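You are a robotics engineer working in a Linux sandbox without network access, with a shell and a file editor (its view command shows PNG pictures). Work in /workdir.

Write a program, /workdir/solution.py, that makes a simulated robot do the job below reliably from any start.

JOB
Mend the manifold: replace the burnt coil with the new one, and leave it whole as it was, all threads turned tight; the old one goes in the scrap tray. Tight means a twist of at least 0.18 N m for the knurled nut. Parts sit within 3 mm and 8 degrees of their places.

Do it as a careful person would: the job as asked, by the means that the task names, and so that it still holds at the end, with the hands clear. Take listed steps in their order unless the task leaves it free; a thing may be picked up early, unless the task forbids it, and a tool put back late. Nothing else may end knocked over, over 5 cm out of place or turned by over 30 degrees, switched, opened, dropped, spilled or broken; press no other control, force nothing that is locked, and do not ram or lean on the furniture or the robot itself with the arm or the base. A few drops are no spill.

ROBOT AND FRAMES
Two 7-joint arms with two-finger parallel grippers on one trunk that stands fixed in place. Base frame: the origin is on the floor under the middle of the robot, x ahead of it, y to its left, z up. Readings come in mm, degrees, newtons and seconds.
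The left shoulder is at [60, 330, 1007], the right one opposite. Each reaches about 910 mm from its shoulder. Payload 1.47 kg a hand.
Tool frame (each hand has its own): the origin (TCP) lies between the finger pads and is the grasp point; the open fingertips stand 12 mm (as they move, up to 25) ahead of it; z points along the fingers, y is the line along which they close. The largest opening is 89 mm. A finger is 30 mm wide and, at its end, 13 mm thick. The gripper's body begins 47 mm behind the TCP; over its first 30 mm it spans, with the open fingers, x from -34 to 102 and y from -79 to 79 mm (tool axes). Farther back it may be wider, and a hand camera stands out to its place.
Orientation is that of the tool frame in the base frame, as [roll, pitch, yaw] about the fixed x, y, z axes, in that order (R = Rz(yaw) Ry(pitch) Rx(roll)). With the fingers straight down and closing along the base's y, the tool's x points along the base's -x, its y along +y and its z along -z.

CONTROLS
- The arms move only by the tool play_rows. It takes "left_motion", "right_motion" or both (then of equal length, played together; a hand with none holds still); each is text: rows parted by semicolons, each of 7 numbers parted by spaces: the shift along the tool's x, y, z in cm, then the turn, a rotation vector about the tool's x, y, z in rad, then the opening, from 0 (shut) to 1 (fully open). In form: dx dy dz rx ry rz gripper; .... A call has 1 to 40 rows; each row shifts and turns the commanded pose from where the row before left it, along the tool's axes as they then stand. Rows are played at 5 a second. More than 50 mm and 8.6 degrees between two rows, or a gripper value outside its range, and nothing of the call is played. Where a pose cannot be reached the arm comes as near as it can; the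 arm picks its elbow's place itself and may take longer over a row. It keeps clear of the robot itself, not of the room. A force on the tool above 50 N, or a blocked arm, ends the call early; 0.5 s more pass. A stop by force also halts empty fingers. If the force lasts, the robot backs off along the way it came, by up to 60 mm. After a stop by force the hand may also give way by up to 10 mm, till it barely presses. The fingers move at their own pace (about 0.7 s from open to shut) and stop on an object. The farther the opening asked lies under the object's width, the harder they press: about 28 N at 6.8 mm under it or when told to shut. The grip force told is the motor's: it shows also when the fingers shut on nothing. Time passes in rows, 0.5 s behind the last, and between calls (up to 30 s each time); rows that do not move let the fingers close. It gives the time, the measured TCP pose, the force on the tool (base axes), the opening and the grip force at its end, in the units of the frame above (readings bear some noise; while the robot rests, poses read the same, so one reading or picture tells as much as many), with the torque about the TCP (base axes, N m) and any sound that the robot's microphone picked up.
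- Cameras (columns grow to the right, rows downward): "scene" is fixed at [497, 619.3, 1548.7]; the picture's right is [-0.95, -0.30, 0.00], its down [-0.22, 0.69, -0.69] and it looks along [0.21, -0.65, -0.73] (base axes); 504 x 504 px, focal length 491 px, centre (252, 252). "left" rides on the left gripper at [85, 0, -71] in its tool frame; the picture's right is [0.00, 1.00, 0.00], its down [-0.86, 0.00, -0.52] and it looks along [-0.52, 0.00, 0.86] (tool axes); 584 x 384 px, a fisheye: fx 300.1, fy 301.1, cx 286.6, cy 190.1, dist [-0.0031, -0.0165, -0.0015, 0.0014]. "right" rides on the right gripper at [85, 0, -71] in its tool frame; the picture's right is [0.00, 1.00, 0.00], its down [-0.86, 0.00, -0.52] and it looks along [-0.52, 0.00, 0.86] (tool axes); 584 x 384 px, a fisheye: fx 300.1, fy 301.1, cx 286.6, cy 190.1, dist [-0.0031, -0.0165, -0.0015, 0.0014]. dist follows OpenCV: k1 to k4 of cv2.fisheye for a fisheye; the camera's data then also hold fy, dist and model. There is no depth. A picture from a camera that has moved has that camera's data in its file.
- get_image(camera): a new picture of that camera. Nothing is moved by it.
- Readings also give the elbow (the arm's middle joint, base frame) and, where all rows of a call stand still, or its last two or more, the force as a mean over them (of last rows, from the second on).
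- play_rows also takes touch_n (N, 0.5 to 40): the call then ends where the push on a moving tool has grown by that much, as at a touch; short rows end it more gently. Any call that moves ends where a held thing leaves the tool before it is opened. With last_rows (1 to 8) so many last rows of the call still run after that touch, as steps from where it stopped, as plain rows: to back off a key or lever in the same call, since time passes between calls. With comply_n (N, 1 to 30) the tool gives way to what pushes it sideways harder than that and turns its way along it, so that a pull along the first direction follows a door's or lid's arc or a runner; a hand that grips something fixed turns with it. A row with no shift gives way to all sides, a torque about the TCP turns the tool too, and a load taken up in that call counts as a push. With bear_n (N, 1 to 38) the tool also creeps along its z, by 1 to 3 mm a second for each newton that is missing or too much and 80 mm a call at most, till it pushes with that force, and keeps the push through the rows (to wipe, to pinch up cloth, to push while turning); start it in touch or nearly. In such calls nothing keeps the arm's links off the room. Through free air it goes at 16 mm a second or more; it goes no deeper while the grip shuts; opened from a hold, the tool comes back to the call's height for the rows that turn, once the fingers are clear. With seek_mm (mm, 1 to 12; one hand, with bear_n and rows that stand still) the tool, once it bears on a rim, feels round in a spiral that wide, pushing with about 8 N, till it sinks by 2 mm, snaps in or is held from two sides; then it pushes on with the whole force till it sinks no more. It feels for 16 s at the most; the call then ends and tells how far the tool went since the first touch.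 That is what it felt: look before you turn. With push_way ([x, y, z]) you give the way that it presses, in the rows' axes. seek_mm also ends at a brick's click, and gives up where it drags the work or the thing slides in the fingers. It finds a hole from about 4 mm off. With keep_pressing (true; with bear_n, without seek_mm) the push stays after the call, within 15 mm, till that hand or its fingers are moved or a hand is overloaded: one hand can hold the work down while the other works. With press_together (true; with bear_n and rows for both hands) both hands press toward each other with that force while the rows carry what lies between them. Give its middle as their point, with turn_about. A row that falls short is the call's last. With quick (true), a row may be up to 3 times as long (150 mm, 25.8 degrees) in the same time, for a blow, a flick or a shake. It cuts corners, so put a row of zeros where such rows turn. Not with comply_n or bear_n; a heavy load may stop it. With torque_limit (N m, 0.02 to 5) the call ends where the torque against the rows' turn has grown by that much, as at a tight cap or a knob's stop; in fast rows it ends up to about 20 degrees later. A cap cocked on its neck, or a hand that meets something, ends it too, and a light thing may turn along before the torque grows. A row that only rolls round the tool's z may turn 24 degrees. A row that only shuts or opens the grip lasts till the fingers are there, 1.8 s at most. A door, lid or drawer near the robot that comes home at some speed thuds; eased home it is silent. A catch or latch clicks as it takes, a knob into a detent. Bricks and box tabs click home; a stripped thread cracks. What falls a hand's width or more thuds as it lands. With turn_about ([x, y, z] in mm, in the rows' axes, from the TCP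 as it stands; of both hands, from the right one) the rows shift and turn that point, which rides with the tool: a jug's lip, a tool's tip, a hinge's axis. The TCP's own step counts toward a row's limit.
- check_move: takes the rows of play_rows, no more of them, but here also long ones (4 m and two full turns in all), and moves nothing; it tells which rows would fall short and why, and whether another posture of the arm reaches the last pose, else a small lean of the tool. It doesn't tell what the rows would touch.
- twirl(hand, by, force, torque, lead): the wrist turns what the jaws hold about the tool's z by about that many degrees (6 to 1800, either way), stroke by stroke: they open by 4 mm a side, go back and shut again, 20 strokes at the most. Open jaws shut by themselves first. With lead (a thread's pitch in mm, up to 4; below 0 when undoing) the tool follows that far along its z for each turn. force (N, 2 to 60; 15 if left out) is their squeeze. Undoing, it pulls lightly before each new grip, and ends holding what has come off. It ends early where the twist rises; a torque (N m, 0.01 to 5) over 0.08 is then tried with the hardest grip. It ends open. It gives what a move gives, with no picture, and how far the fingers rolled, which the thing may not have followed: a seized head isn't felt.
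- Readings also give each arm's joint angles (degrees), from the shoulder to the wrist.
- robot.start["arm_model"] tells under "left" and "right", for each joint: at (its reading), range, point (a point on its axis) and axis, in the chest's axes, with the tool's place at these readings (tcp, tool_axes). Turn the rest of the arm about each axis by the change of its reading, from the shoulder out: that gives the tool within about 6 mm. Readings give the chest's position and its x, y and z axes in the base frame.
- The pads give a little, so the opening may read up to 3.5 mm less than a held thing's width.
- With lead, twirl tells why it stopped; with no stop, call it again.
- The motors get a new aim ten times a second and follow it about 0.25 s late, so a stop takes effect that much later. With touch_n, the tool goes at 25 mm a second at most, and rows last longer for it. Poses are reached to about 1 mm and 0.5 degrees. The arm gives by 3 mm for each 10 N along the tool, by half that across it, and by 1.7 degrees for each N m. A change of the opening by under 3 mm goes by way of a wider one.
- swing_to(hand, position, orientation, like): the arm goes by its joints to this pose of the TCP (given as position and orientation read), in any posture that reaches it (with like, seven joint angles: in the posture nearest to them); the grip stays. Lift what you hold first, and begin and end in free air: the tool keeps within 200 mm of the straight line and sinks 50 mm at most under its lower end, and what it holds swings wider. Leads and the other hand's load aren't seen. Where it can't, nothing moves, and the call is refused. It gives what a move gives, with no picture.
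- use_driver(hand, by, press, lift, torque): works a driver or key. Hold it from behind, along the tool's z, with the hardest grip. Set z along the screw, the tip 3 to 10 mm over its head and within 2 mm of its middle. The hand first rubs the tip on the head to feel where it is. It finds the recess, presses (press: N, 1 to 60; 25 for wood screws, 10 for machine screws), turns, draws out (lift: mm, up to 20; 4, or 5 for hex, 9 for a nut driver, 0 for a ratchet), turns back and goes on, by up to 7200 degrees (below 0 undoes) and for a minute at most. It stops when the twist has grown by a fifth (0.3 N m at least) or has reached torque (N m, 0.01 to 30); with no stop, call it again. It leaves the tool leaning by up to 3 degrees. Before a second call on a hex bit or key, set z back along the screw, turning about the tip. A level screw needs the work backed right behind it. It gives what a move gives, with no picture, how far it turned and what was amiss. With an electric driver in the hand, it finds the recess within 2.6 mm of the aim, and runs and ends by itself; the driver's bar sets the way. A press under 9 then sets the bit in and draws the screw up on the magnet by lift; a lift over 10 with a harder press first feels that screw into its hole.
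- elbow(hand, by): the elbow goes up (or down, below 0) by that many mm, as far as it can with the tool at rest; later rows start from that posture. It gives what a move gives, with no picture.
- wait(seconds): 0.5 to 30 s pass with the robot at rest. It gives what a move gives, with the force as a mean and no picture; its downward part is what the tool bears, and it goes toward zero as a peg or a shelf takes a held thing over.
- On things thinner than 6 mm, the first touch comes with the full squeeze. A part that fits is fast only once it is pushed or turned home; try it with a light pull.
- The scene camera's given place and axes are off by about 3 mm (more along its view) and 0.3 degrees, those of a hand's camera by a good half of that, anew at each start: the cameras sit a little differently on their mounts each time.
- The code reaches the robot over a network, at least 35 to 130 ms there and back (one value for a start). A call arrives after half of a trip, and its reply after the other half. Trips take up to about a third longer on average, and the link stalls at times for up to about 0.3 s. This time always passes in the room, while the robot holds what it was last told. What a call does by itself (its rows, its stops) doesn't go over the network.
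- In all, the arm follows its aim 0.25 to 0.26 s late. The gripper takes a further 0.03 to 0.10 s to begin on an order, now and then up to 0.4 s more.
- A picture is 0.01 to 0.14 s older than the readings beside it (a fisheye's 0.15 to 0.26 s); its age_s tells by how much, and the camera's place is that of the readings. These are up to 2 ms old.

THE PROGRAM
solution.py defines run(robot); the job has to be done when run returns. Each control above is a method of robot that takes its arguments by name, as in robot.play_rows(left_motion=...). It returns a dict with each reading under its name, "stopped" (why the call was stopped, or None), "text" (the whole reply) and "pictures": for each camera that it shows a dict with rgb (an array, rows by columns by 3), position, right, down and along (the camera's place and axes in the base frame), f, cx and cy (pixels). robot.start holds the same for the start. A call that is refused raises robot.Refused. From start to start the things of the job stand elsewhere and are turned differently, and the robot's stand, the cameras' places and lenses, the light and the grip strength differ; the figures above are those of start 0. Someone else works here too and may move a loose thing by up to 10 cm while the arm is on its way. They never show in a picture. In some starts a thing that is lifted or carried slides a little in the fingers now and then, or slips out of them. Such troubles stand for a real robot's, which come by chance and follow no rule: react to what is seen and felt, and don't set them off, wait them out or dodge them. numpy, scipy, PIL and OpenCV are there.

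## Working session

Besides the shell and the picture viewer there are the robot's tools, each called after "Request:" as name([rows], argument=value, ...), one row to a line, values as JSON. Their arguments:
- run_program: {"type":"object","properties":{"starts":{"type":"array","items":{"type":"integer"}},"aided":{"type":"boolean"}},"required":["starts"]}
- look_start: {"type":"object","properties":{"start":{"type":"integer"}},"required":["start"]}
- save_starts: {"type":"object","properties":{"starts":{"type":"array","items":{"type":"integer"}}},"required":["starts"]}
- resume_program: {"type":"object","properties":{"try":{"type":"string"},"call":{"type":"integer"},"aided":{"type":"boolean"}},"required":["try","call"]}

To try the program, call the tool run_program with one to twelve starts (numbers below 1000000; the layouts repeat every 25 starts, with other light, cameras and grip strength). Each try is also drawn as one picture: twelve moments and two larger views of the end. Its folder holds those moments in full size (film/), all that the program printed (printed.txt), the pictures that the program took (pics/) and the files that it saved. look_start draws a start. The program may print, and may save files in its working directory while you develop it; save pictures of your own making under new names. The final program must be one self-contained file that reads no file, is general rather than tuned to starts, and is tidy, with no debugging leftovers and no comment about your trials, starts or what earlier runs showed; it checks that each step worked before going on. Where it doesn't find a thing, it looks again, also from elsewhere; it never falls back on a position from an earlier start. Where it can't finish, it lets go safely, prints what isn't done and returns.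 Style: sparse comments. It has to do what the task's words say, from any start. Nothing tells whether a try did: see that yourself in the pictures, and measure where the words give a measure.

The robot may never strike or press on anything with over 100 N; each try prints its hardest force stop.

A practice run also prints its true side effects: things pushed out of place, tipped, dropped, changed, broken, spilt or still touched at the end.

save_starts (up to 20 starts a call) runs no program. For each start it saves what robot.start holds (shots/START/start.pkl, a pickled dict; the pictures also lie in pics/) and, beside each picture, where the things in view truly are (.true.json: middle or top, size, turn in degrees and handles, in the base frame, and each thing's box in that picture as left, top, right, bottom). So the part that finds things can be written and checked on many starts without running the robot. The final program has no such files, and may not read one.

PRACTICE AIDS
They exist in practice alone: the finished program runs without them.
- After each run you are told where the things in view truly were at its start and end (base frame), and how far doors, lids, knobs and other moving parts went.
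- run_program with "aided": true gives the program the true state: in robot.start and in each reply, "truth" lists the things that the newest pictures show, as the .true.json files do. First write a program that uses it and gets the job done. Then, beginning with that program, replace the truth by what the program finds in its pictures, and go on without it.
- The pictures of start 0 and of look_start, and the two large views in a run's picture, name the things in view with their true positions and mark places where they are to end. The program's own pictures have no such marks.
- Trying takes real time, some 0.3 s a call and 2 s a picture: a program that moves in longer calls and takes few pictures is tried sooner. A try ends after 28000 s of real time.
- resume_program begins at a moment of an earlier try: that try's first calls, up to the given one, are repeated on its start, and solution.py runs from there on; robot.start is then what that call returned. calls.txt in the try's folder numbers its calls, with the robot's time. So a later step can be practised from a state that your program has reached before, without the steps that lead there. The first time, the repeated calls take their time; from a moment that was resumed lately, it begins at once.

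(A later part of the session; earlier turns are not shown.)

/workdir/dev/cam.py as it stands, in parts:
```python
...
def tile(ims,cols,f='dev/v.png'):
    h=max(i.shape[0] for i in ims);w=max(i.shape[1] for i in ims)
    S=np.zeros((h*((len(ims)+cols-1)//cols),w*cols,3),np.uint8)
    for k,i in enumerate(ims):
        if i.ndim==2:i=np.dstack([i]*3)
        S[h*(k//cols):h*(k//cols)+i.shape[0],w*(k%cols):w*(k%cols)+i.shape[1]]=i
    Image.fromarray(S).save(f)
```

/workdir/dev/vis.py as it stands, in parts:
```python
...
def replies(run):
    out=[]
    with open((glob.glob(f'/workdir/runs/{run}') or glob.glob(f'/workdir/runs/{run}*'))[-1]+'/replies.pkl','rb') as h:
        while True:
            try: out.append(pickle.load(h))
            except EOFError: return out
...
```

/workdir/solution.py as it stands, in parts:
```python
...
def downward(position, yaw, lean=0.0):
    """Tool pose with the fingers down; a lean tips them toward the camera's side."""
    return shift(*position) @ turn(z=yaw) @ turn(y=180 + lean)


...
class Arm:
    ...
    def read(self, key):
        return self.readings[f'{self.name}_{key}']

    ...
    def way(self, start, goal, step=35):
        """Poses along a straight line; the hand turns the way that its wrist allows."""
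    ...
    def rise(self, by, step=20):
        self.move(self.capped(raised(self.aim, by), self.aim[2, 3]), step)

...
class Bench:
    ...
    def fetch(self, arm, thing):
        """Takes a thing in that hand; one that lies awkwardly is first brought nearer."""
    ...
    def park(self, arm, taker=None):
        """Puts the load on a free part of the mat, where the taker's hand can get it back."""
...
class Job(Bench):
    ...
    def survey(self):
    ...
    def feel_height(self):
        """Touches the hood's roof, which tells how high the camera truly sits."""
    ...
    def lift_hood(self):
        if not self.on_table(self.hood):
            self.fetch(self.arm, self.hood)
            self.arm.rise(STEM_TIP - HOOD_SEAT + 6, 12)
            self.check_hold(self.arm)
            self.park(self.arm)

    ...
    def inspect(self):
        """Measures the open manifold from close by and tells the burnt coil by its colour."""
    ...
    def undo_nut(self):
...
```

```bash
cd /workdir; cat src/f_job.py; cat dev/build dev/debug.py dev/vis.py dev/off.py
```

```text
# The job

WRIST_LIMIT = 148
TIGHT = 0.22


class Job(Bench):
    def __init__(self, robot):
        super().__init__(robot)
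        self.arm = self.stem = None

    def place(self, height):
        return self.manifold @ shift(self.stem * STEM_PITCH, 0, height)

    def views_round(self, point, height):
        """Pictures from over the point, with the hand turned three ways."""
        views = []
        middle = heading(self.manifold[:3, 1])
        poses = [downward((*point[:2], self.table + height), middle + by) for by in range(0, 360, 90)]
        poses = sorted((pose for pose in poses if abs(self.arm.twist(pose)) < 135), key=self.arm.twist)
        for pose in poses[::-1] if self.arm.wrist > 0 else poses:
            self.arm.move(pose) if self.room is None else self.travel(self.arm, pose)
            views.append(self.arm.look())
        return views

    def first_views(self):
        """The pictures of the start and then, for as long as is asked, others."""
        pictures = self.robot.start['pictures']
        views = [View(pictures['scene'], np.zeros(6))]
        views += [View(pictures[arm.name], arm.mount, arm.opening) for arm in self.arms]
        yield views
        for y in (400, 200):
            for arm in self.arms:
                arm.move(downward((420, y * arm.side, 1120), 60 * arm.side))
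                views.append(arm.look())
            yield views + [self.scene()]

    def survey(self):
        for views in self.first_views():
            self.manifold, score = spot_manifold(views, range(680, 801, 20))
            if score < 0.35:
                continue
            self.arm = self.arms[bool(self.manifold[1, 3] < 0)]
            helper = self.other(self.arm)
            helper.move(helper.home)
            point = self.manifold[:3, 3] - 40 * unit((self.manifold[:3, 3] - self.arm.shoulder) * [1, 1, 0])
            near = self.views_round(point, 250)
            guess, _ = spot_manifold(near, self.table + np.arange(-30, 31, 10))
            self.manifold, share = fit(manifold_model(hood=True), guess, near,
                                       [20, 20, 20, 0, 0, 5], calibrate=True)
            if share > 0.35:
                break
        else:
            raise Trouble('the manifold was not found')
        self.hood.pose = raised(self.manifold, HOOD_SEAT)
        views = views + near + [helper.look(), self.scene()]
        self.map_table(views)
        for thing in (self.tray, self.new):
            self.find(thing, views)

    def feel_height(self):
        """Touches the hood's roof, which tells how high the camera truly sits."""
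        arm = self.arm
        arm.open(44)
        plan = self.plan_grasp(arm, self.hood, [0])
        if plan is None:
            raise Trouble('the hood cannot be got at')
        self.travel(arm, raised(plan[0], 30))
        touched = arm.probe(-50)
        error = arm.pose[2, 3] - fingertip(arm.opening) - (self.table + HOOD_SEAT + HOOD_ROOF)
        if not touched or abs(error) > 8:
            raise Trouble('the hood is not where it was seen')
        arm.mount[:3] -= error * HAND_CAMERA[2, :3]
        self.manifold = raised(self.manifold, error)
        for thing in self.things:
            if thing.pose is not None:
                thing.pose = raised(thing.pose, error)

    def lift_hood(self):
        if not self.on_table(self.hood):
            self.fetch(self.arm, self.hood)
            self.arm.rise(STEM_TIP - HOOD_SEAT + 6, 12)
            self.check_hold(self.arm)
            self.park(self.arm)

    def on_table(self, thing):
        """Whether the thing stands on the table; one that fell is looked for first."""
        if thing.pose is None:
            self.search(self.arm, thing)
        return thing.pose[2, 3] < self.table + TRAY_FLOOR + 1

    def inspect(self):
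        """Measures the open manifold from close by and tells the burnt coil by its colour."""
        views = self.views_round(self.manifold[:3, 3], STEM_TIP + 55)
        blue = []
        for stem in (-1, 0, 1):
            body = apply(self.manifold, block((-10, -14, 4), (10, 14, 24), 5) + (stem * STEM_PITCH, 0, SEAT))
            blue.append(np.mean([view.shows('blue', body[None])[0] for view in views]))
        self.stem = int(np.argmin(blue)) - 1
        pose, share = fit(manifold_model(empty=[self.stem]), self.manifold, views,
                          [3, 3, 0, 0, 0, 1], (5, 3, 2, 2), calibrate=True)
        if share < 0.45 or min(blue) > 0.6 * sorted(blue)[1]:
            raise Trouble('the burnt coil cannot be told from the others')
        self.manifold = pose
        self.old.pose, self.nut.pose = self.place(SEAT), self.place(SEAT + COIL_HEIGHT)

    def over_nut(self, rise=0.0):
        """Where the hand grips the nut on its stem, turned as it is now."""
        point = self.place(SEAT + COIL_HEIGHT + 1.5 + fingertip(26) + rise)[:3, 3]
        return downward(point, heading(self.arm.aim[:3, 1]) - 90)

    def regrip_nut(self, wrist, rise):
        """Opens, turns the wrist to that angle and grips the nut again."""
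        arm = self.arm
        arm.open(37)
        arm.roll(wrist - arm.wrist)
        arm.move(self.over_nut(rise))
        if abs(arm.shut() - 25.5) > 2.5:
            raise Trouble('the fingers missed the nut')

    def reach_nut(self, rise):
        arm = self.arm
        arm.open(37)
        self.travel(arm, self.over_nut(rise + 25))
        if arm.probe(-25) and arm.pose[2, 3] > self.over_nut(rise + 2.5)[2, 3]:
            raise Trouble('the fingers met something on the way to the nut')

    def undo_nut(self):
        arm, nut = self.arm, self.nut
        if self.on_table(nut):
            return
        rise = nut.pose[2, 3] - self.place(SEAT + COIL_HEIGHT)[2, 3]
        self.reach_nut(rise)
        for _ in range(16):
            self.regrip_nut(-WRIST_LIMIT, rise)
            gain = 2 * WRIST_LIMIT * THREAD_PITCH / 360
            arm.roll(2 * WRIST_LIMIT, gain)
            rise += gain
            nut.pose = self.place(SEAT + COIL_HEIGHT + rise)
            nut.held = inv(arm.pose) @ nut.pose
            if not arm.probe(4, force=4):
                arm.load, nut.bias = nut, np.eye(4)
                arm.rise(18, 10)
                self.check_hold(arm)
                return self.park(arm)
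            nut.held = None
        raise Trouble('the nut does not come off')

    def pull_coil(self):
        arm, old = self.arm, self.old
        arm.open(42)
        tool = min((old.pose @ downward((0, 0, old.contact + 14), yaw) for yaw in (90, 270)),
                   key=lambda pose: abs(arm.twist(pose)))
        self.travel(arm, raised(tool, 40))
        self.grasp(arm, old, tool, 26)
        arm.rise(STEM_TIP - SEAT + 12, 10)
        self.check_hold(arm)

    def plan_drop(self, arm, held, most_lean):
        options = []
        for x, y in [(0, 0), (-20, 0), (20, 0), (0, -12), (0, 12)]:
            point = apply(self.tray.pose, (x, y, TRAY_FLOOR))
            for yaw in heading(self.tray.pose[:3, 0]) + np.arange(0, 360, 15):
                for by in range(0, most_lean + 1, 5):
                    pose = shift(*point) @ turn(z=yaw) @ turn(y=by) @ self.squared(held)
                    options.append((pose, 0.4 * by + 0.3 * np.hypot(x, y)))
        return self.best(arm, options, 42, rise=90)

    @staticmethod
    def squared(held):
        """The tool's pose over an upright thing at the origin, closing along y."""
        tool = inv(held)
        return turn(z=90 - heading(tool[:3, 1])) @ tool

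    def in_tray(self):
        local = apply(inv(self.tray.pose), self.old.pose[:3, 3])
        return abs(local[0]) < 50 and abs(local[1]) < 35

    def scrap_coil(self):
        arm, old = self.arm, self.old
        if self.tray.pose is None:
            self.search(arm, self.tray)
        if self.on_table(old):
            nearest = min(self.arms, key=lambda hand: norm(self.tray.pose[:3, 3] - hand.shoulder))
            arm = nearest if self.plan_grasp(nearest, old, [0, 10, 20]) else self.other(nearest)
            self.fetch(arm, old)
        else:
            self.pull_coil()
        for _ in range(5):
            plan = self.plan_drop(arm, old.held, 15)
            if plan is None:
                self.park(arm, self.other(arm))
                arm = self.other(arm)
                self.fetch(arm, old)
                continue
            self.travel(arm, raised(plan[0], 90))
            moved = self.sight(arm, self.tray)
            if moved is None:
                self.search(arm, self.tray)
            elif moved < 6:
                self.set_down(arm, plan[0], self.table + TRAY_FLOOR)
                if self.sight(arm, self.tray) is None or not self.in_tray():
                    raise Trouble('the burnt coil is not in the tray')
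                return
        raise Trouble('the tray cannot be got at')

    def present(self, thing, seats, height):
        """Holds the thing level over one of its seats, allowing for how it sits in the fingers."""
        arm = self.arm
        seat = min(seats, key=lambda seat: abs(arm.twist(seat @ inv(thing.held))))
        self.travel(arm, raised(seat, height) @ inv(thing.held))
        for _ in range(4):
            slid = self.check_hold(arm)
            arm.move(raised(seat, height) @ inv(thing.held), 10)
            if slid < 2.5:
                break
        return seat

    def standing(self, thing, seat):
        """How high the held thing is over its seat."""
        self.check_hold(self.arm)
        return (self.arm.pose @ thing.held)[2, 3] - seat[2, 3]

    def insert(self, thing, seat, height):
        """Lowers the held thing on to its seat, feeling about where it catches."""
        arm = self.arm
        for _ in range(4):
            seats = [seat] if thing is self.hood else [seat, seat @ turn(z=180)]
            seat = self.present(thing, seats, height)
            arm.probe(-height - 8, force=4)
            if self.standing(thing, seat) > 2:
                arm.play([arm.aim] * 2, bear_n=8, seek_mm=5, push_way=list(-arm.aim[2, :3]))
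                arm.probe(-height, force=4)
            left = self.standing(thing, seat)
            if left < 2:
                self.release(arm, 45)
                return
            arm.rise(height - left, 10)
        raise Trouble(f'the {thing.name} does not go home')

    def check_seated(self, thing, seat):
        pose, share = fit(thing.parts, seat, [self.arm.look()], thing.spread([0.5, 0.5, 3, 0, 0, 5]))
        thing.pose = pose
        if share < 0.4 or gap(pose, seat)[0] > 2.5 or gap(pose, seat)[1] > 5:
            raise Trouble(f'the {thing.name} does not sit right')
        thing.pose = seat

    def fit_coil(self):
        self.fetch(self.arm, self.new)
        self.insert(self.new, self.place(SEAT), STEM_TIP - SEAT + 14)
        self.check_seated(self.new, self.place(SEAT))

    def start_nut(self):
        """Sets the nut on the stem and turns it until a light pull shows that the thread holds."""
        arm, nut = self.arm, self.nut
        self.fetch(arm, nut)
        self.travel(arm, self.over_nut(30))
        for _ in range(3):
            arm.roll(WRIST_LIMIT - arm.wrist)
            seat = shift(*self.place(STEM_TIP)[:3, 3]) @ turn(z=heading((arm.aim @ nut.held)[:3, 0]))
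            self.present(nut, [seat], 14)
            arm.probe(-26)
            if self.standing(nut, seat) > -2:
                arm.play([arm.aim] * 2, bear_n=6, seek_mm=4, push_way=list(-arm.aim[2, :3]))
            start = inv(seat) @ arm.aim
            angles = np.linspace(0, -WRIST_LIMIT - arm.wrist, 40)[1:]
            arm.play([seat @ turn(z=angle) @ start for angle in angles], bear_n=3)
            height = (arm.pose @ nut.held)[2, 3] - self.table
            if arm.probe(4, force=4):
                nut.pose, nut.held = self.place(height), None
                return arm.open(37)
            arm.rise(14, 10)
        raise Trouble('the nut does not take the thread')

    def snug(self, zero):
        """Turns on in small steps while the nut resists; returns the most twist that it bore."""
        arm = self.arm
        twists, most = [], 0
        while len(twists) < 14 and most < TIGHT + 0.05 and arm.wrist > -WRIST_LIMIT - 15:
            arm.roll(-4)
            twists.append(arm.read('ft_torque')[2] - zero)
            most = max(most, sum(twists[-3:]) / 3)
            if len(twists) == 4 and most < 0.06:
                break
        return most

    def tighten_nut(self):
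        arm, nut = self.arm, self.nut
        seat = self.place(SEAT + COIL_HEIGHT)
        rise = max(nut.pose[2, 3] - seat[2, 3], 0)
        if gap(arm.aim, self.over_nut(rise))[0] > 15:
            self.reach_nut(rise)
        zero = arm.torque(4)
        for _ in range(16):
            self.regrip_nut(WRIST_LIMIT, rise)
            gain = min(2 * WRIST_LIMIT * THREAD_PITCH / 360, rise)
            met = arm.roll(-2 * WRIST_LIMIT, -gain, 23 if rise > 2 else 15, torque_limit=0.15)
            rise -= gain
            nut.pose = raised(seat, rise)
            if (met or arm.read('ft_torque')[2] - zero > 0.1) and self.snug(zero) > TIGHT:
                arm.open(40)
                arm.rise(30)
                return self.check_seated(nut, seat)
        raise Trouble('the nut does not get tight')

    def close_hood(self):
        seat = raised(self.manifold, HOOD_SEAT)
        self.fetch(self.arm, self.hood)
        self.insert(self.hood, seat, STEM_TIP - HOOD_SEAT + 9)
        self.check_seated(self.hood, seat)

    def make_safe(self):
        """Empties both hands and lifts them clear."""
        for arm in self.arms:
            if arm.load:
                try:
                    self.park(arm)
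                except Trouble:
                    if arm.load:
                        arm.probe(-150)
                        self.release(arm)
            if self.room is not None and arm.aim[2, 3] < self.table + 170:
                arm.open(max(arm.opening + 10, 40))
                arm.rise(self.table + 170 - arm.aim[2, 3])

    def attempt(self, step):
        for tries_left in range(2, -1, -1):
            try:
                return step()
            except Trouble:
                if not tries_left:
                    raise
                self.make_safe()

    def run(self):
        steps = [
            ('find the manifold', self.survey),
            ('measure its height', self.feel_height),
            ('take the hood off', self.lift_hood),
            ('tell the burnt coil', self.inspect),
            ('undo the nut', self.undo_nut),
            ('put the burnt coil in the tray', self.scrap_coil),
            ('fit the new coil', self.fit_coil),
            ('start the nut', self.start_nut),
            ('tighten the nut', self.tighten_nut),
            ('put the hood back', self.close_hood),
        ]
        try:
            while steps:
                self.attempt(steps[0][1])
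                steps.pop(0)
            print('The manifold is mended.')
        except (Trouble, self.robot.Refused) as why:
            print(f'Stopped: {why}. Not done: ' + '; '.join(name for name, _ in steps) + '.')
        try:
            self.make_safe()
            if self.room is not None:
                for arm in self.arms:
                    self.go_home(arm)
        except (Trouble, self.robot.Refused) as why:
            print(f'The hands may not be clear: {why}.')


def run(robot):
    Job(robot).run()
#!/bin/bash
# build [final | TRY CALL]
cd /workdir
if [ "$1" = final ]; then cat src/*.py > solution.py
else R=None; [ -n "$1" ] && R="('$1', $2)"; (cat src/*.py; echo "RESUME = $R"; cat dev/debug.py) > solution.py; fi
python3 -m py_compile solution.py && rm -rf __pycache__ && wc -l solution.py


# ---- development wrapper ----
import json as _json, pickle as _pickle, os as _os, time as _time, functools as _ft, traceback as _tb, glob as _glob
np.set_printoptions(precision=2, suppress=True, linewidth=200)
_S = {'n': 0, 't': 0, 'truth': None, 'pic': '', 'depth': 0}
def _p(p): return 'None' if p is None else '(%.1f %.1f %.1f y%.1f t%.1f)' % (*p[:3, 3], heading(p[:3, 0]), tilt(p))
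def _f(v):
    if isinstance(v, np.ndarray) and v.shape == (4, 4): return _p(v)
    if isinstance(v, (Thing, Arm)): return v.name
    if isinstance(v, (float, np.floating)): return '%.2f' % v
    if isinstance(v, tuple): return '(' + ' '.join(map(_f, v)) + ')'
    if isinstance(v, (list, range, View)): return '.'
    return str(v)[:60]
def _log(*a):
    _S['log'].write('%4d %6.1f ' % (_S['n'], _S['t']) + '  ' * _S['depth'] + ' '.join(map(str, a)) + '\n'); _S['log'].flush()
class _Robot:
    def __init__(s, robot, old, upto):
        s.robot, s.old, s.upto, s.Refused = robot, old, upto, robot.Refused
        s.start = old[0][2] if old else robot.start
        s.out = open('replies.pkl', 'wb'); s.save('start', {}, s.start)
    def save(s, name, kw, r):
        r = dict(r); r['pictures'] = {c: {**p, 'rgb': cv2.imencode('.png', np.asarray(p['rgb']))[1]} for c, p in r.get('pictures', {}).items()}
        _pickle.dump((name, kw, r), s.out); s.out.flush()
    def __getattr__(s, name):
        def call(**kw):
            _S['n'] += 1
            if _S['n'] <= s.upto:
                n, k, r = s.old[_S['n']]
                if n != name: raise RuntimeError('replay diverged at %d: %s vs %s' % (_S['n'], n, name))
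            else: r = getattr(s.robot, name)(**kw)
            s.save(name, kw, r)
            _S['t'] = r.get('time', _S['t'])
            if name == 'get_image':
                _S['truth'] = r.get('truth')
                _log('IMG', kw['camera'])
            elif name != 'check_move':
                h = 'right' if 'right_motion' in kw else 'left'
                ex = [l for l in r['text'].split('\n') if not l.startswith(('right_', 'chest', 'left_', 'time', 'left joints', 'stopped', 'stops so'))]
                rows = kw.get(h + '_motion', '')
                _log('>', h[0], rows.count(';') + 1, {k: v for k, v in kw.items() if 'motion' not in k and k != 'push_way'} or '', r[h + '_position'], 'j7', r[h + '_joint angles'][6], 'F', r.get(h + '_mean force', r[h + '_ft_force']), 'tz', r[h + '_ft_torque'][2], 'w', r[h + '_gripper_width'], r[h + '_grasp_force'],
                     (r['stopped'] or '').split('; the commanded')[0].replace('the force on the tool changed by as much as was asked', 'TOUCH')[:200], ex or '')
            return r
        return call
def _load(f):
    out = []
    with open(f, 'rb') as h:
        while True:
            try: n, k, r = _pickle.load(h)
            except EOFError: return out
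            for p in r['pictures'].values(): p['rgb'] = cv2.imdecode(p['rgb'], -1)
            out.append((n, k, r))
_TN = {'nut': 'knurled nut', 'hood': 'clear hood', 'tray': 'scrap tray'}
def _cmp(thing, pose):
    if not _S['truth'] or pose is None: return ''
    c = apply(pose, (thing.points.max(0) + thing.points.min(0)) / 2)
    ts = [t for t in _S['truth'] if t['name'] == _TN.get(thing.name, thing.name) and 'centre' in t]
    if not ts: return 'not in truth'
    t = min(ts, key=lambda t: norm(c - t['centre']))
    return 'ERR %s yaw %.1f tilt %.1f/%s' % (c - t['centre'], wrap(heading(pose[:3, 0]) - t['yaw'], 180) if thing.name != 'nut' else 0, tilt(pose), t['tilt'])
def _wrapm(cls, name):
    f = getattr(cls, name)
    @_ft.wraps(f)
    def g(self, *a, **k):
        _log(name, *map(_f, a)); _S['depth'] += 1
        try: r = f(self, *a, **k)
        except Trouble as e:
            if not hasattr(e, 'told'): e.told = 1; _log('TROUBLE', e); print('%d %.0fs TROUBLE %s' % (_S['n'], _S['t'], str(e)[:90]))
            raise
        finally: _S['depth'] -= 1
        ex = ''
        if name == 'check_hold' and a[0].load:
            t = a[0].load; ex = '%s held %s %s' % (t.name, _p(turn(y=180) @ t.held), _cmp(t, a[0].pose @ t.held))
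        if name in ('sight', 'find', 'check_seated', 'search'):
            t = [x for x in a if isinstance(x, Thing)][0]; ex = '%s %s %s' % (t.name, _p(t.pose), _cmp(t, t.pose))
        if name in ('survey', 'feel_height', 'inspect'): ex = 'M %s mount %s' % (_p(self.manifold), self.arm.mount)
        if r is not None or ex: _log('=', name, _f(r), ex)
        return r
    setattr(cls, name, g)
for _c in (Bench, Job):
    for _n, _v in list(vars(_c).items()):
        if callable(_v) and not isinstance(_v, staticmethod) and _n not in ('__init__', 'other', 'scene', 'footprint', 'obstacles', 'clearance', 'best', 'lowered', 'place', 'over_nut', 'attempt', 'run', 'first_views', 'outlooks', 'on_table', 'fit_load', 'seat', 'resting', 'grasps') and not _n.startswith('_'): _wrapm(_c, _n)
_fit = fit
def fit(parts, pose, views, *a, **k):
    r = _fit(parts, pose, views, *a, **k); _log('fit', _p(r[0]), '%.2f' % r[1]); return r
def run(robot, resume=RESUME):
    _S['log'] = open('log.txt', 'w')
    old = _load('/workdir/runs/%s/replies.pkl' % resume[0]) if resume else []
    _S['job'] = job = Job(_Robot(robot, old, resume[1] if resume else 0))
    job.run()
    print('calls %d time %.0f cpu %.0f' % (_S['n'], _S['t'], _time.process_time()))
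import json,glob,numpy as np,cv2
from PIL import Image
for _f in ['a_head','b_vision','c_models','d_arm','e_bench','f_job']: exec(open(f'/workdir/src/{_f}.py').read())
from cam import load,tile
np.set_printoptions(precision=2,suppress=True,linewidth=200)
def view(f,mount=None,opening=None):
    p=load(f); v=View(p,np.zeros(6) if mount is None else mount,opening); v.rgb=p['rgb']; return v
def draw(v,parts,pose,zoom=3,pad=20,crop=True):
    im=v.rgb.copy(); im[v.usable<.5]=im[v.usable<.5]//2+np.array([40,0,40],np.uint8)
    im=cv2.resize(im,None,fx=zoom,fy=zoom,interpolation=cv2.INTER_CUBIC); al=[]
    for part in parts:
        m=match_edges(part,pose,v,2)
        if not m or not len(m[0]): continue
        uv=v.project(apply(pose,m[0])); al.append(uv)
        for u,s,o in zip(uv,m[3],m[4]):
            cv2.circle(im,tuple(((u+.5)*zoom-.5).round().astype(int)),1,(0,255,0) if s>.5 and abs(o)<1.3 else (255,0,0),-1)
    if crop and al:
        al=np.vstack(al); a=np.maximum((al.min(0)-pad)*zoom,0).astype(int); b=((al.max(0)+pad)*zoom).astype(int)
        im=im[a[1]:b[1],a[0]:b[0]]
    return im
def show(p): return '%7.1f %7.1f %6.1f yaw %6.1f tilt %4.1f'%(*p[:3,3],heading(p[:3,0]),tilt(p))

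import pickle,time
class R0: start=pickle.load(open('/workdir/shots/0/start.pkl','rb'))
shares=[0]; _bf=best_fit
def best_fit(*a,**k):
    r=_bf(*a,**k); shares.append(round(float(r[1]),2)); return r
_so=Solid.stands_out
def _so2(*a):
    r=_so(*a); shares[-1]='%.2f*%.2f'%(shares[-1],r) if shares and not isinstance(shares[-1],str) else r; return r
Solid.stands_out=_so2
def replies(run):
    out=[]
    with open((glob.glob(f'/workdir/runs/{run}') or glob.glob(f'/workdir/runs/{run}*'))[-1]+'/replies.pkl','rb') as h:
        while True:
            try: out.append(pickle.load(h))
            except EOFError: return out
def at(rs,n,mount=None):
    """view, tool pose, truth at call n"""
    name,kw,r=rs[n]; c=kw['camera']; p=dict(r['pictures'][c]); p['rgb']=cv2.imdecode(p['rgb'],-1)
    q=next(x[2] for x in rs[n::-1] if 'left_position' in x[2])
    v=View(p,np.zeros(6) if mount is None else np.array(mount,float),None if c=='scene' else q[c+'_gripper_width']); v.rgb=p['rgb']
    tool=None
    if c!='scene':
        tool=shift(*q[c+'_position']); tool[:3,:3]=Rotation.from_euler('xyz',q[c+'_orientation'],degrees=True).as_matrix()
    return v,tool,[t for t in r.get('truth',[]) if 'centre' in t]
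def true(ts,name,near):
    return min((t for t in ts if t['name']==name),key=lambda t:norm(np.array(t['centre'])-near))
def crop(v,c,r=60,z=3):
    u=v.project(np.array(c,float)).round().astype(int); im=cv2.copyMakeBorder(v.rgb,r,r,r,r,0)[u[1]:u[1]+2*r,u[0]:u[0]+2*r]
    return cv2.resize(im,None,fx=z,fy=z,interpolation=cv2.INTER_CUBIC)
from vis import *
import copy
# offline: rebuild the bench from run 016_start0 / 16 and plan
def bench(run,M,mount):
    rs=replies(run)
    class R: start=dict(rs[0][2]); Refused=Exception
    R.start['pictures']={c:{**p,'rgb':cv2.imdecode(p['rgb'],-1)} for c,p in R.start['pictures'].items()}
    j=Job(R); j.manifold=M; j.arm=j.arms[0]
    views=next(j.first_views())+[at(rs,n)[0] for n in (4,7,10,12,13)]
    j.map_table(views); return j
if __name__=='__main__':
    j=bench('016_start0',shift(725,150,740)@turn(z=-90),None); a=j.arm
    hp=shift(625,469,740)@turn(z=-88)
    for yaw in (0,180):
        tool=hp@downward((0,0,103),yaw)@shift(5,0,-14)
        a.aim=tool; a.readings['left_joint angles']=[0]*6+[a.twist(tool)]; a.readings['left_gripper_width']=18
        j.hood.held=inv(tool)@hp; j.hood.pose=hp; a.load=j.hood
        def follow(way):
            hand=j.hand_points(18,j.hood); print([ (int(p[2,3]),int(j.clearance(apply(p,hand)))) for p in way])
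        a.follow=follow; t=time.time()
        j.travel(a,raised(j.manifold,24+85)@inv(j.hood.held)); print(time.time()-t)
    j=bench('016_start16',shift(725,250,740)@turn(z=-90),None); a=j.arm
    j.new.pose=shift(835,241,740)@turn(z=-69)
    for lean in range(0,45,5):
        p=j.plan_grasp(a,j.new,[lean])
        if p: print(lean,show(p[0]),p[1:],j.clearance(apply(p[0],j.hand_points(50)),[j.new]))
```

View /workdir/dev/v.png

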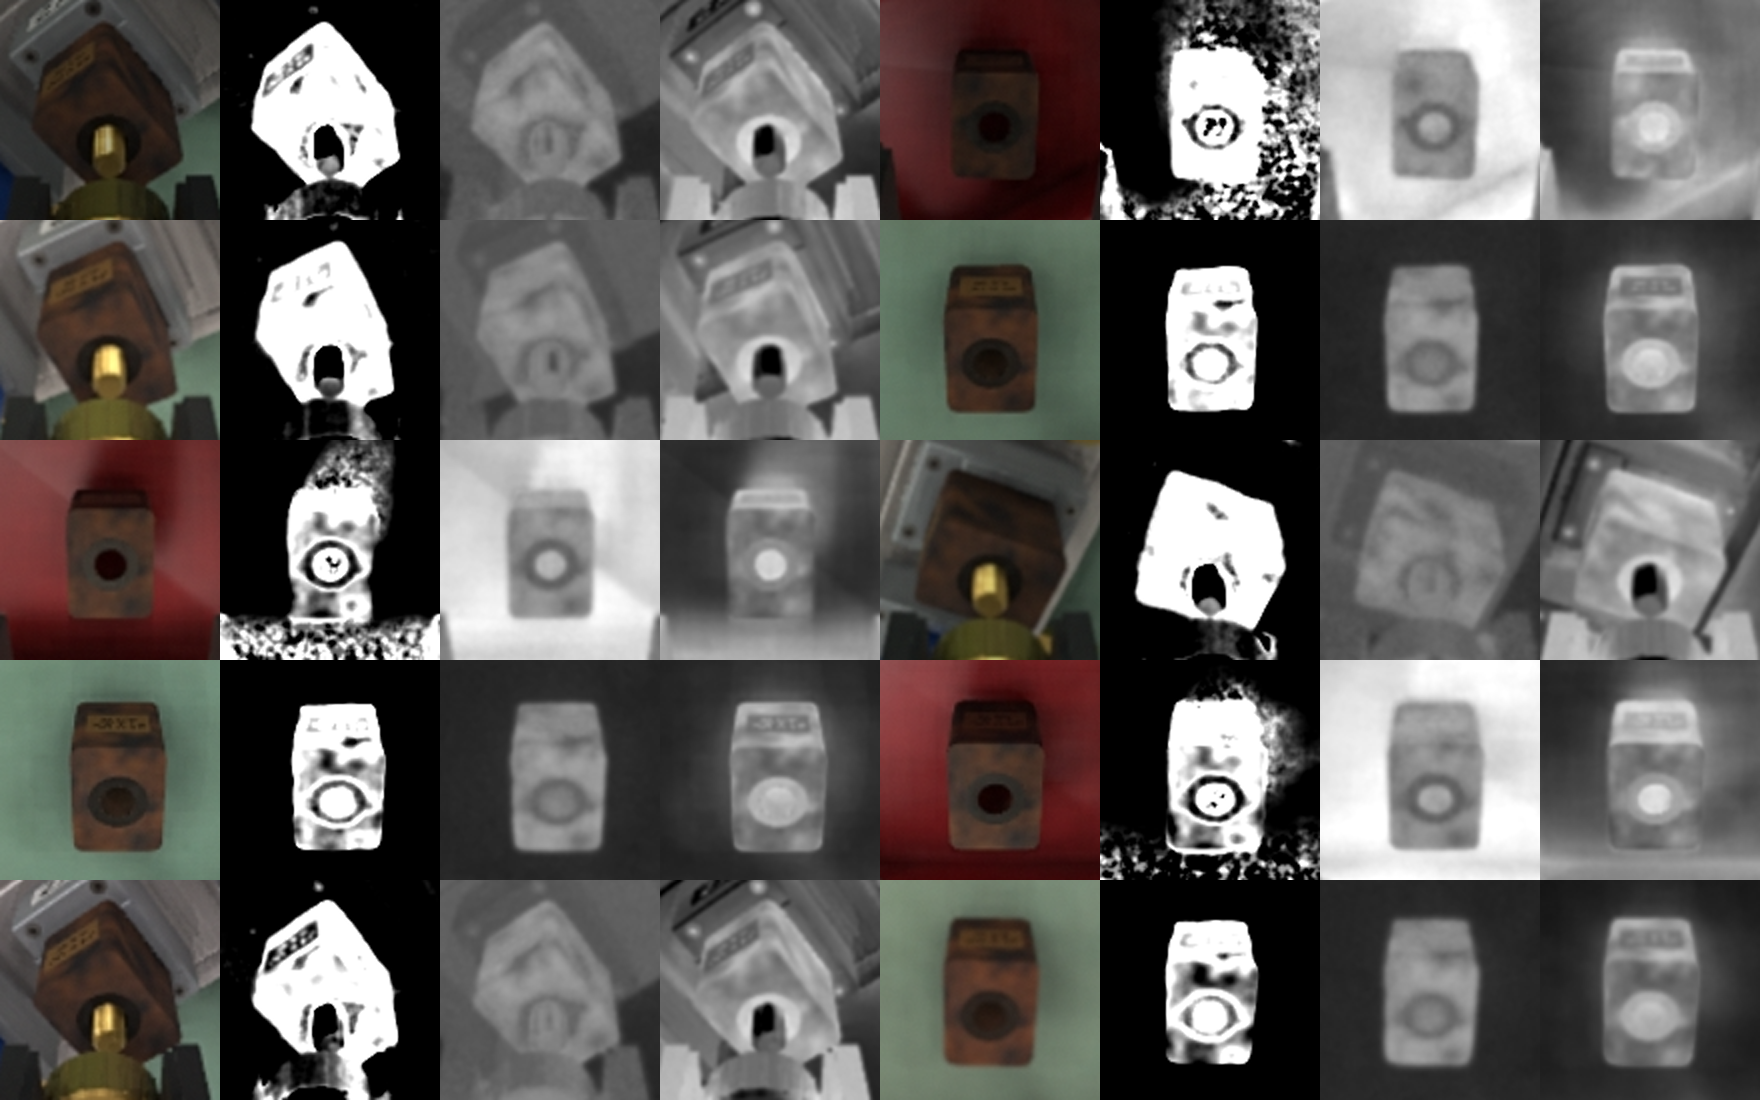

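```bash
cd /workdir; cat > dev/build <<'E'
#!/bin/bash
# build [final | TRY CALL]; EXP=file appends an experiment
cd /workdir
if [ "$1" = final ]; then cat src/*.py > solution.py
else R=None; [ -n "$1" ] && R="('$1', $2)"; (cat src/*.py; echo "RESUME = $R"; cat dev/debug.py $EXP) > solution.py; fi
python3 -m py_compile solution.py && rm -rf __pycache__ && wc -l solution.py
E
cat > dev/exp1.py <<'E'

def _show(self):
    arm, other = self.arms
    arm.rise(150)
    back = [(list(a.read('position')), list(a.read('orientation')), list(a.read('joint angles'))) for a in self.arms]
    def e(x, z): return list(Rotation.from_matrix(np.array([x, np.cross(z, x), z], float).T).as_euler('zyx'[::-1], degrees=True))
    self.robot.swing_to(hand='left', position=[560, 70, 1100], orientation=e((0, 0, 1), (0, -1, 0)))
    self.robot.swing_to(hand='right', position=[560, -20, 1115], orientation=e((0, 0, 1), (0, 1, 0)))
    self.robot.wait(seconds=0.5)
    self.robot.get_image(camera='right')
    for a, (p, o, j) in list(zip(self.arms, back))[::-1]:
        a.readings.update(self.robot.swing_to(hand=a.name, position=p, orientation=o, like=j))
        a.aim = a.pose
def _run(self):
    self.survey(); self.feel_height(); self.lift_hood(); self.inspect(); self.undo_nut()
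    arm = self.arm
    for goal in [downward((600, 300, 800), 180, 55), downward((600, 300, 800), 0, 55), downward((700, 100, 800), 90, 55), downward((900, 100, 800), 180, 0)]:
        rows = []; a = arm.aim
        for pose in arm.way(arm.aim, goal)[3::4] + [goal]:
            step, a = inv(a) @ pose, pose
            rows.append(' '.join('%.4f' % v for v in [*step[:3, 3] / 10, *Rotation.from_matrix(step[:3, :3]).as_rotvec(), 0.5]))
        r = self.robot.check_move(left_motion='; '.join(rows))
        print(len(rows), {k: v for k, v in r.items() if k != 'pictures'})
    for t in (self.nut, self.new):
        self.fetch(arm, t); _show(self); self.park(arm)
    print([(j['range']) for j in self.robot.start['arm_model']['left']['joints']] if 'joints' in self.robot.start['arm_model']['left'] else self.robot.start['arm_model']['left'])
Job.run = _run
E
EXP=dev/exp1.py dev/build
```

```text
1463 solution.py
```

Request:
run_program(starts=[7], aided=true)

```text
start 7: the program ran to its end; ended at 246 s after 158 calls; force stops 0; side effects: none; picture: runs/018_start7/film.png
truly, at the start (base frame, mm): coil middle [675.0, 158.0, 812.0], turned -90.0 degrees; new coil middle [699.0, 398.0, 756.0], turned -61.0 degrees; coil middle [675.0, 42.0, 812.0], turned -90.0 degrees; clear hood middle [675.0, 100.0, 819.0], turned -90.0 degrees; knurled nut middle [675.0, 158.0, 834.0], turned -90.0 degrees; knurled nut middle [675.0, 100.0, 834.0], turned -90.0 degrees; knurled nut middle [675.0, 42.0, 834.0], turned -90.0 degrees; burnt coil middle [675.0, 100.0, 812.0], turned -90.0 degrees; scrap tray top [692.0, -147.0, 744.0], turned -109.0 degrees
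truly, at the end (base frame, mm): coil middle [675.0, 158.0, 812.0], turned -90.0 degrees; new coil middle [701.0, 400.0, 756.0], turned -61.0 degrees; coil middle [675.0, 42.0, 812.0], turned -90.0 degrees; clear hood middle [643.0, 611.0, 795.0], turned -90.0 degrees; knurled nut middle [675.0, 158.0, 834.0], turned -90.0 degrees; knurled nut middle [633.0, 312.0, 746.0], turned 88.0 degrees; knurled nut middle [675.0, 42.0, 834.0], turned -90.0 degrees; burnt coil middle [675.0, 100.0, 812.0], turned -90.0 degrees; scrap tray top [692.0, -147.0, 744.0], turned -109.0 degrees; small parts bin middle [1060.0, 500.0, 782.0], turned -92.0 degrees; leaflet middle [890.0, 2.0, 873.0], turned -90.0 degrees
hort by 6.0 mm and 2.0 degrees; no clear posture reaches the last pose from here)', 'left hand would fall short': 'row 2, 3, 4 (row 2: the arm is stretched; short by 6.0 mm and 2.0 degrees; no clear posture reaches the last pose from here)', 'truth': [{'name': 'coil', 'centre': [675.0, 158.0, 812.0], 'size': [26.0, 34.0, 32.0], 'yaw': -90.0, 'tilt': 0, 'foot_top_z': [796.0, 828.0]}, {'name': 'new coil', 'centre': [699.0, 398.0, 756.0], 'size': [26.0, 34.0, 32.0], 'yaw': -61.0, 'tilt': 0, 'foot_top_z': [740.0, 772.0]}, {'name': 'coil', 'centre': [675.0, 42.0, 812.0], 'size': [26.0, 34.0, 32.0], 'yaw': -90.0, 'tilt': 0, 'foot_top_z': [796.0, 828.0]}, {'name': 'clear hood', 'centre': [643.0, 611.0, 795.0], 'size': [191.0, 71.0, 111.0], 'yaw': -90.0, 'tilt': 0, 'foot_top_z': [740.0, 851.0]}, {'name': 'knurled nut', 'centre': [675.0, 158.0, 834.0], 'size': [26.0, 26.0, 13.0], 'yaw': -90.0, 'tilt': 0, 'foot_top_z': [828.0, 841.0]}, {'name': 'knurled nut', 'centre': [632.0, 311.0, 746.0], 'size': [26.0, 26.0, 13.0], 'yaw': 88.0, 'tilt': 0, 'foot_top_z': [740.0, 753.0]}, {'name':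 'knurled nut', 'centre': [675.0, 42.0, 834.0], 'size': [26.0, 26.0, 13.0], 'yaw': -90.0, 'tilt': 0, 'foot_top_z': [828.0, 841.0]}, {'name': 'burnt coil', 'centre': [675.0, 100.0, 812.0], 'size': [26.0, 34.0, 32.0], 'yaw': -90.0, 'tilt': 0, 'foot_top_z': [796.0, 828.0]}, {'name': 'scrap tray', 'top': [692.0, -147.0, 744.0], 'size': [116.0, 86.0], 'yaw': -109.0}, {'name': 'leaflet', 'centre': [890.0, 2.0, 873.0], 'size': [420.0, 193.0, 265.0], 'yaw': -90.0, 'tilt': 0, 'foot_top_z': [740.0, 1005.0]}]}
solution.py:1461: UserWarning: Gimbal lock detected. Setting third angle to zero since it is not possible to uniquely determine all angles.
  self.fetch(arm, t); _show(self); self.park(arm)
{'at': [52.55, -27.9, -16.98, 117.62, -7.86, 89.25, -142.45], 'range': [[-175.0, 175.0], [-116.0, 118.0], [-175.0, 175.0], [-3.0, 181.0], [-175.0, 175.0], [-95.0, 178.0], [-175.0, 175.0]], 'point': [[60.0, 330.0, 0.0], [60.0, 330.0, 0.0], [-23.4, 438.9, 258.9], [15.8, 413.0, 282.4], [294.5, 212.0, 354.7], [294.5, 212.0, 354.7], [354.8, 165.7, 257.7]], 'axis': [[0.0, 0.0, -1.0], [0.7939, 0.608, 0.0], [0.2846, -0.3716, -0.8837], [0.6023, 0.7864, -0.1367], [-0.7927, 0.6094, 0.0131], [0.6095, 0.7928, 0.0], [0.0, 0.0, 1.0]], 'slides': [False, False, False, False, False, False, False], 'tcp': [354.8, 165.7, 107.9], 'tool_axes': [[-1.0, 0.0001, 0.0], [0.0001, 1.0, 0.0], [0.0, 0.0, -1.0]]}
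calls 158 time 246 cpu 18
```

```bash
cd /workdir; cat > dev/tmp.py <<'E'
from vis import *
rs=replies('018_start7'); ims=[]
for n,(name,kw,r) in enumerate(rs):
    if name=='check_move': print({k:v for k,v in r.items() if k not in('truth','pictures')})
    if name=='swing_to': print(n,r['time'],r['stopped'])
    if name=='get_image' and kw['camera']=='right' and n>20:
        im=cv2.imdecode(r['pictures']['right']['rgb'],-1); ims.append(cv2.resize(im[60:300,150:430],None,fx=2,fy=2))
g=[n for n,(name,kw,r) in enumerate(rs) if name=='get_image']
im=cv2.imdecode(rs[g[1]][2]['pictures']['left']['rgb'],-1); ims.append(cv2.resize(im,(730,480)))
tile(ims,3)
E
dev/py dev/tmp.py
```

```text
{'stopped': None, 'text': 'every row is in reach', 'every row is in reach': ''}
{'stopped': None, 'text': 'left hand would fall short: row 10, 11 (row 10: the arm is stretched; short by 2.0 mm and 18.0 degrees; no clear posture reaches the last pose from here; it does with the tool turned by [0.0, -30.0, 0.0] degrees about the base axes)', 'left hand would fall short': 'row 10, 11 (row 10: the arm is stretched; short by 2.0 mm and 18.0 degrees; no clear posture reaches the last pose from here; it does with the tool turned by [0.0, -30.0, 0.0] degrees about the base axes)'}
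{'stopped': None, 'text': 'every row is in reach', 'every row is in reach': ''}
{'stopped': None, 'text': 'left hand would fall short: row 2, 3, 4 (row 2: the arm is stretched; short by 6.0 mm and 2.0 degrees; no clear posture reaches the last pose from here)', 'left hand would fall short': 'row 2, 3, 4 (row 2: the arm is stretched; short by 6.0 mm and 2.0 degrees; no clear posture reaches the last pose from here)'}
123 191.2 None
124 194.1 None
127 198.2 None
128 201.6 None
147 227.2 None
148 230.2 None
151 234.4 None
152 238.0 None
```

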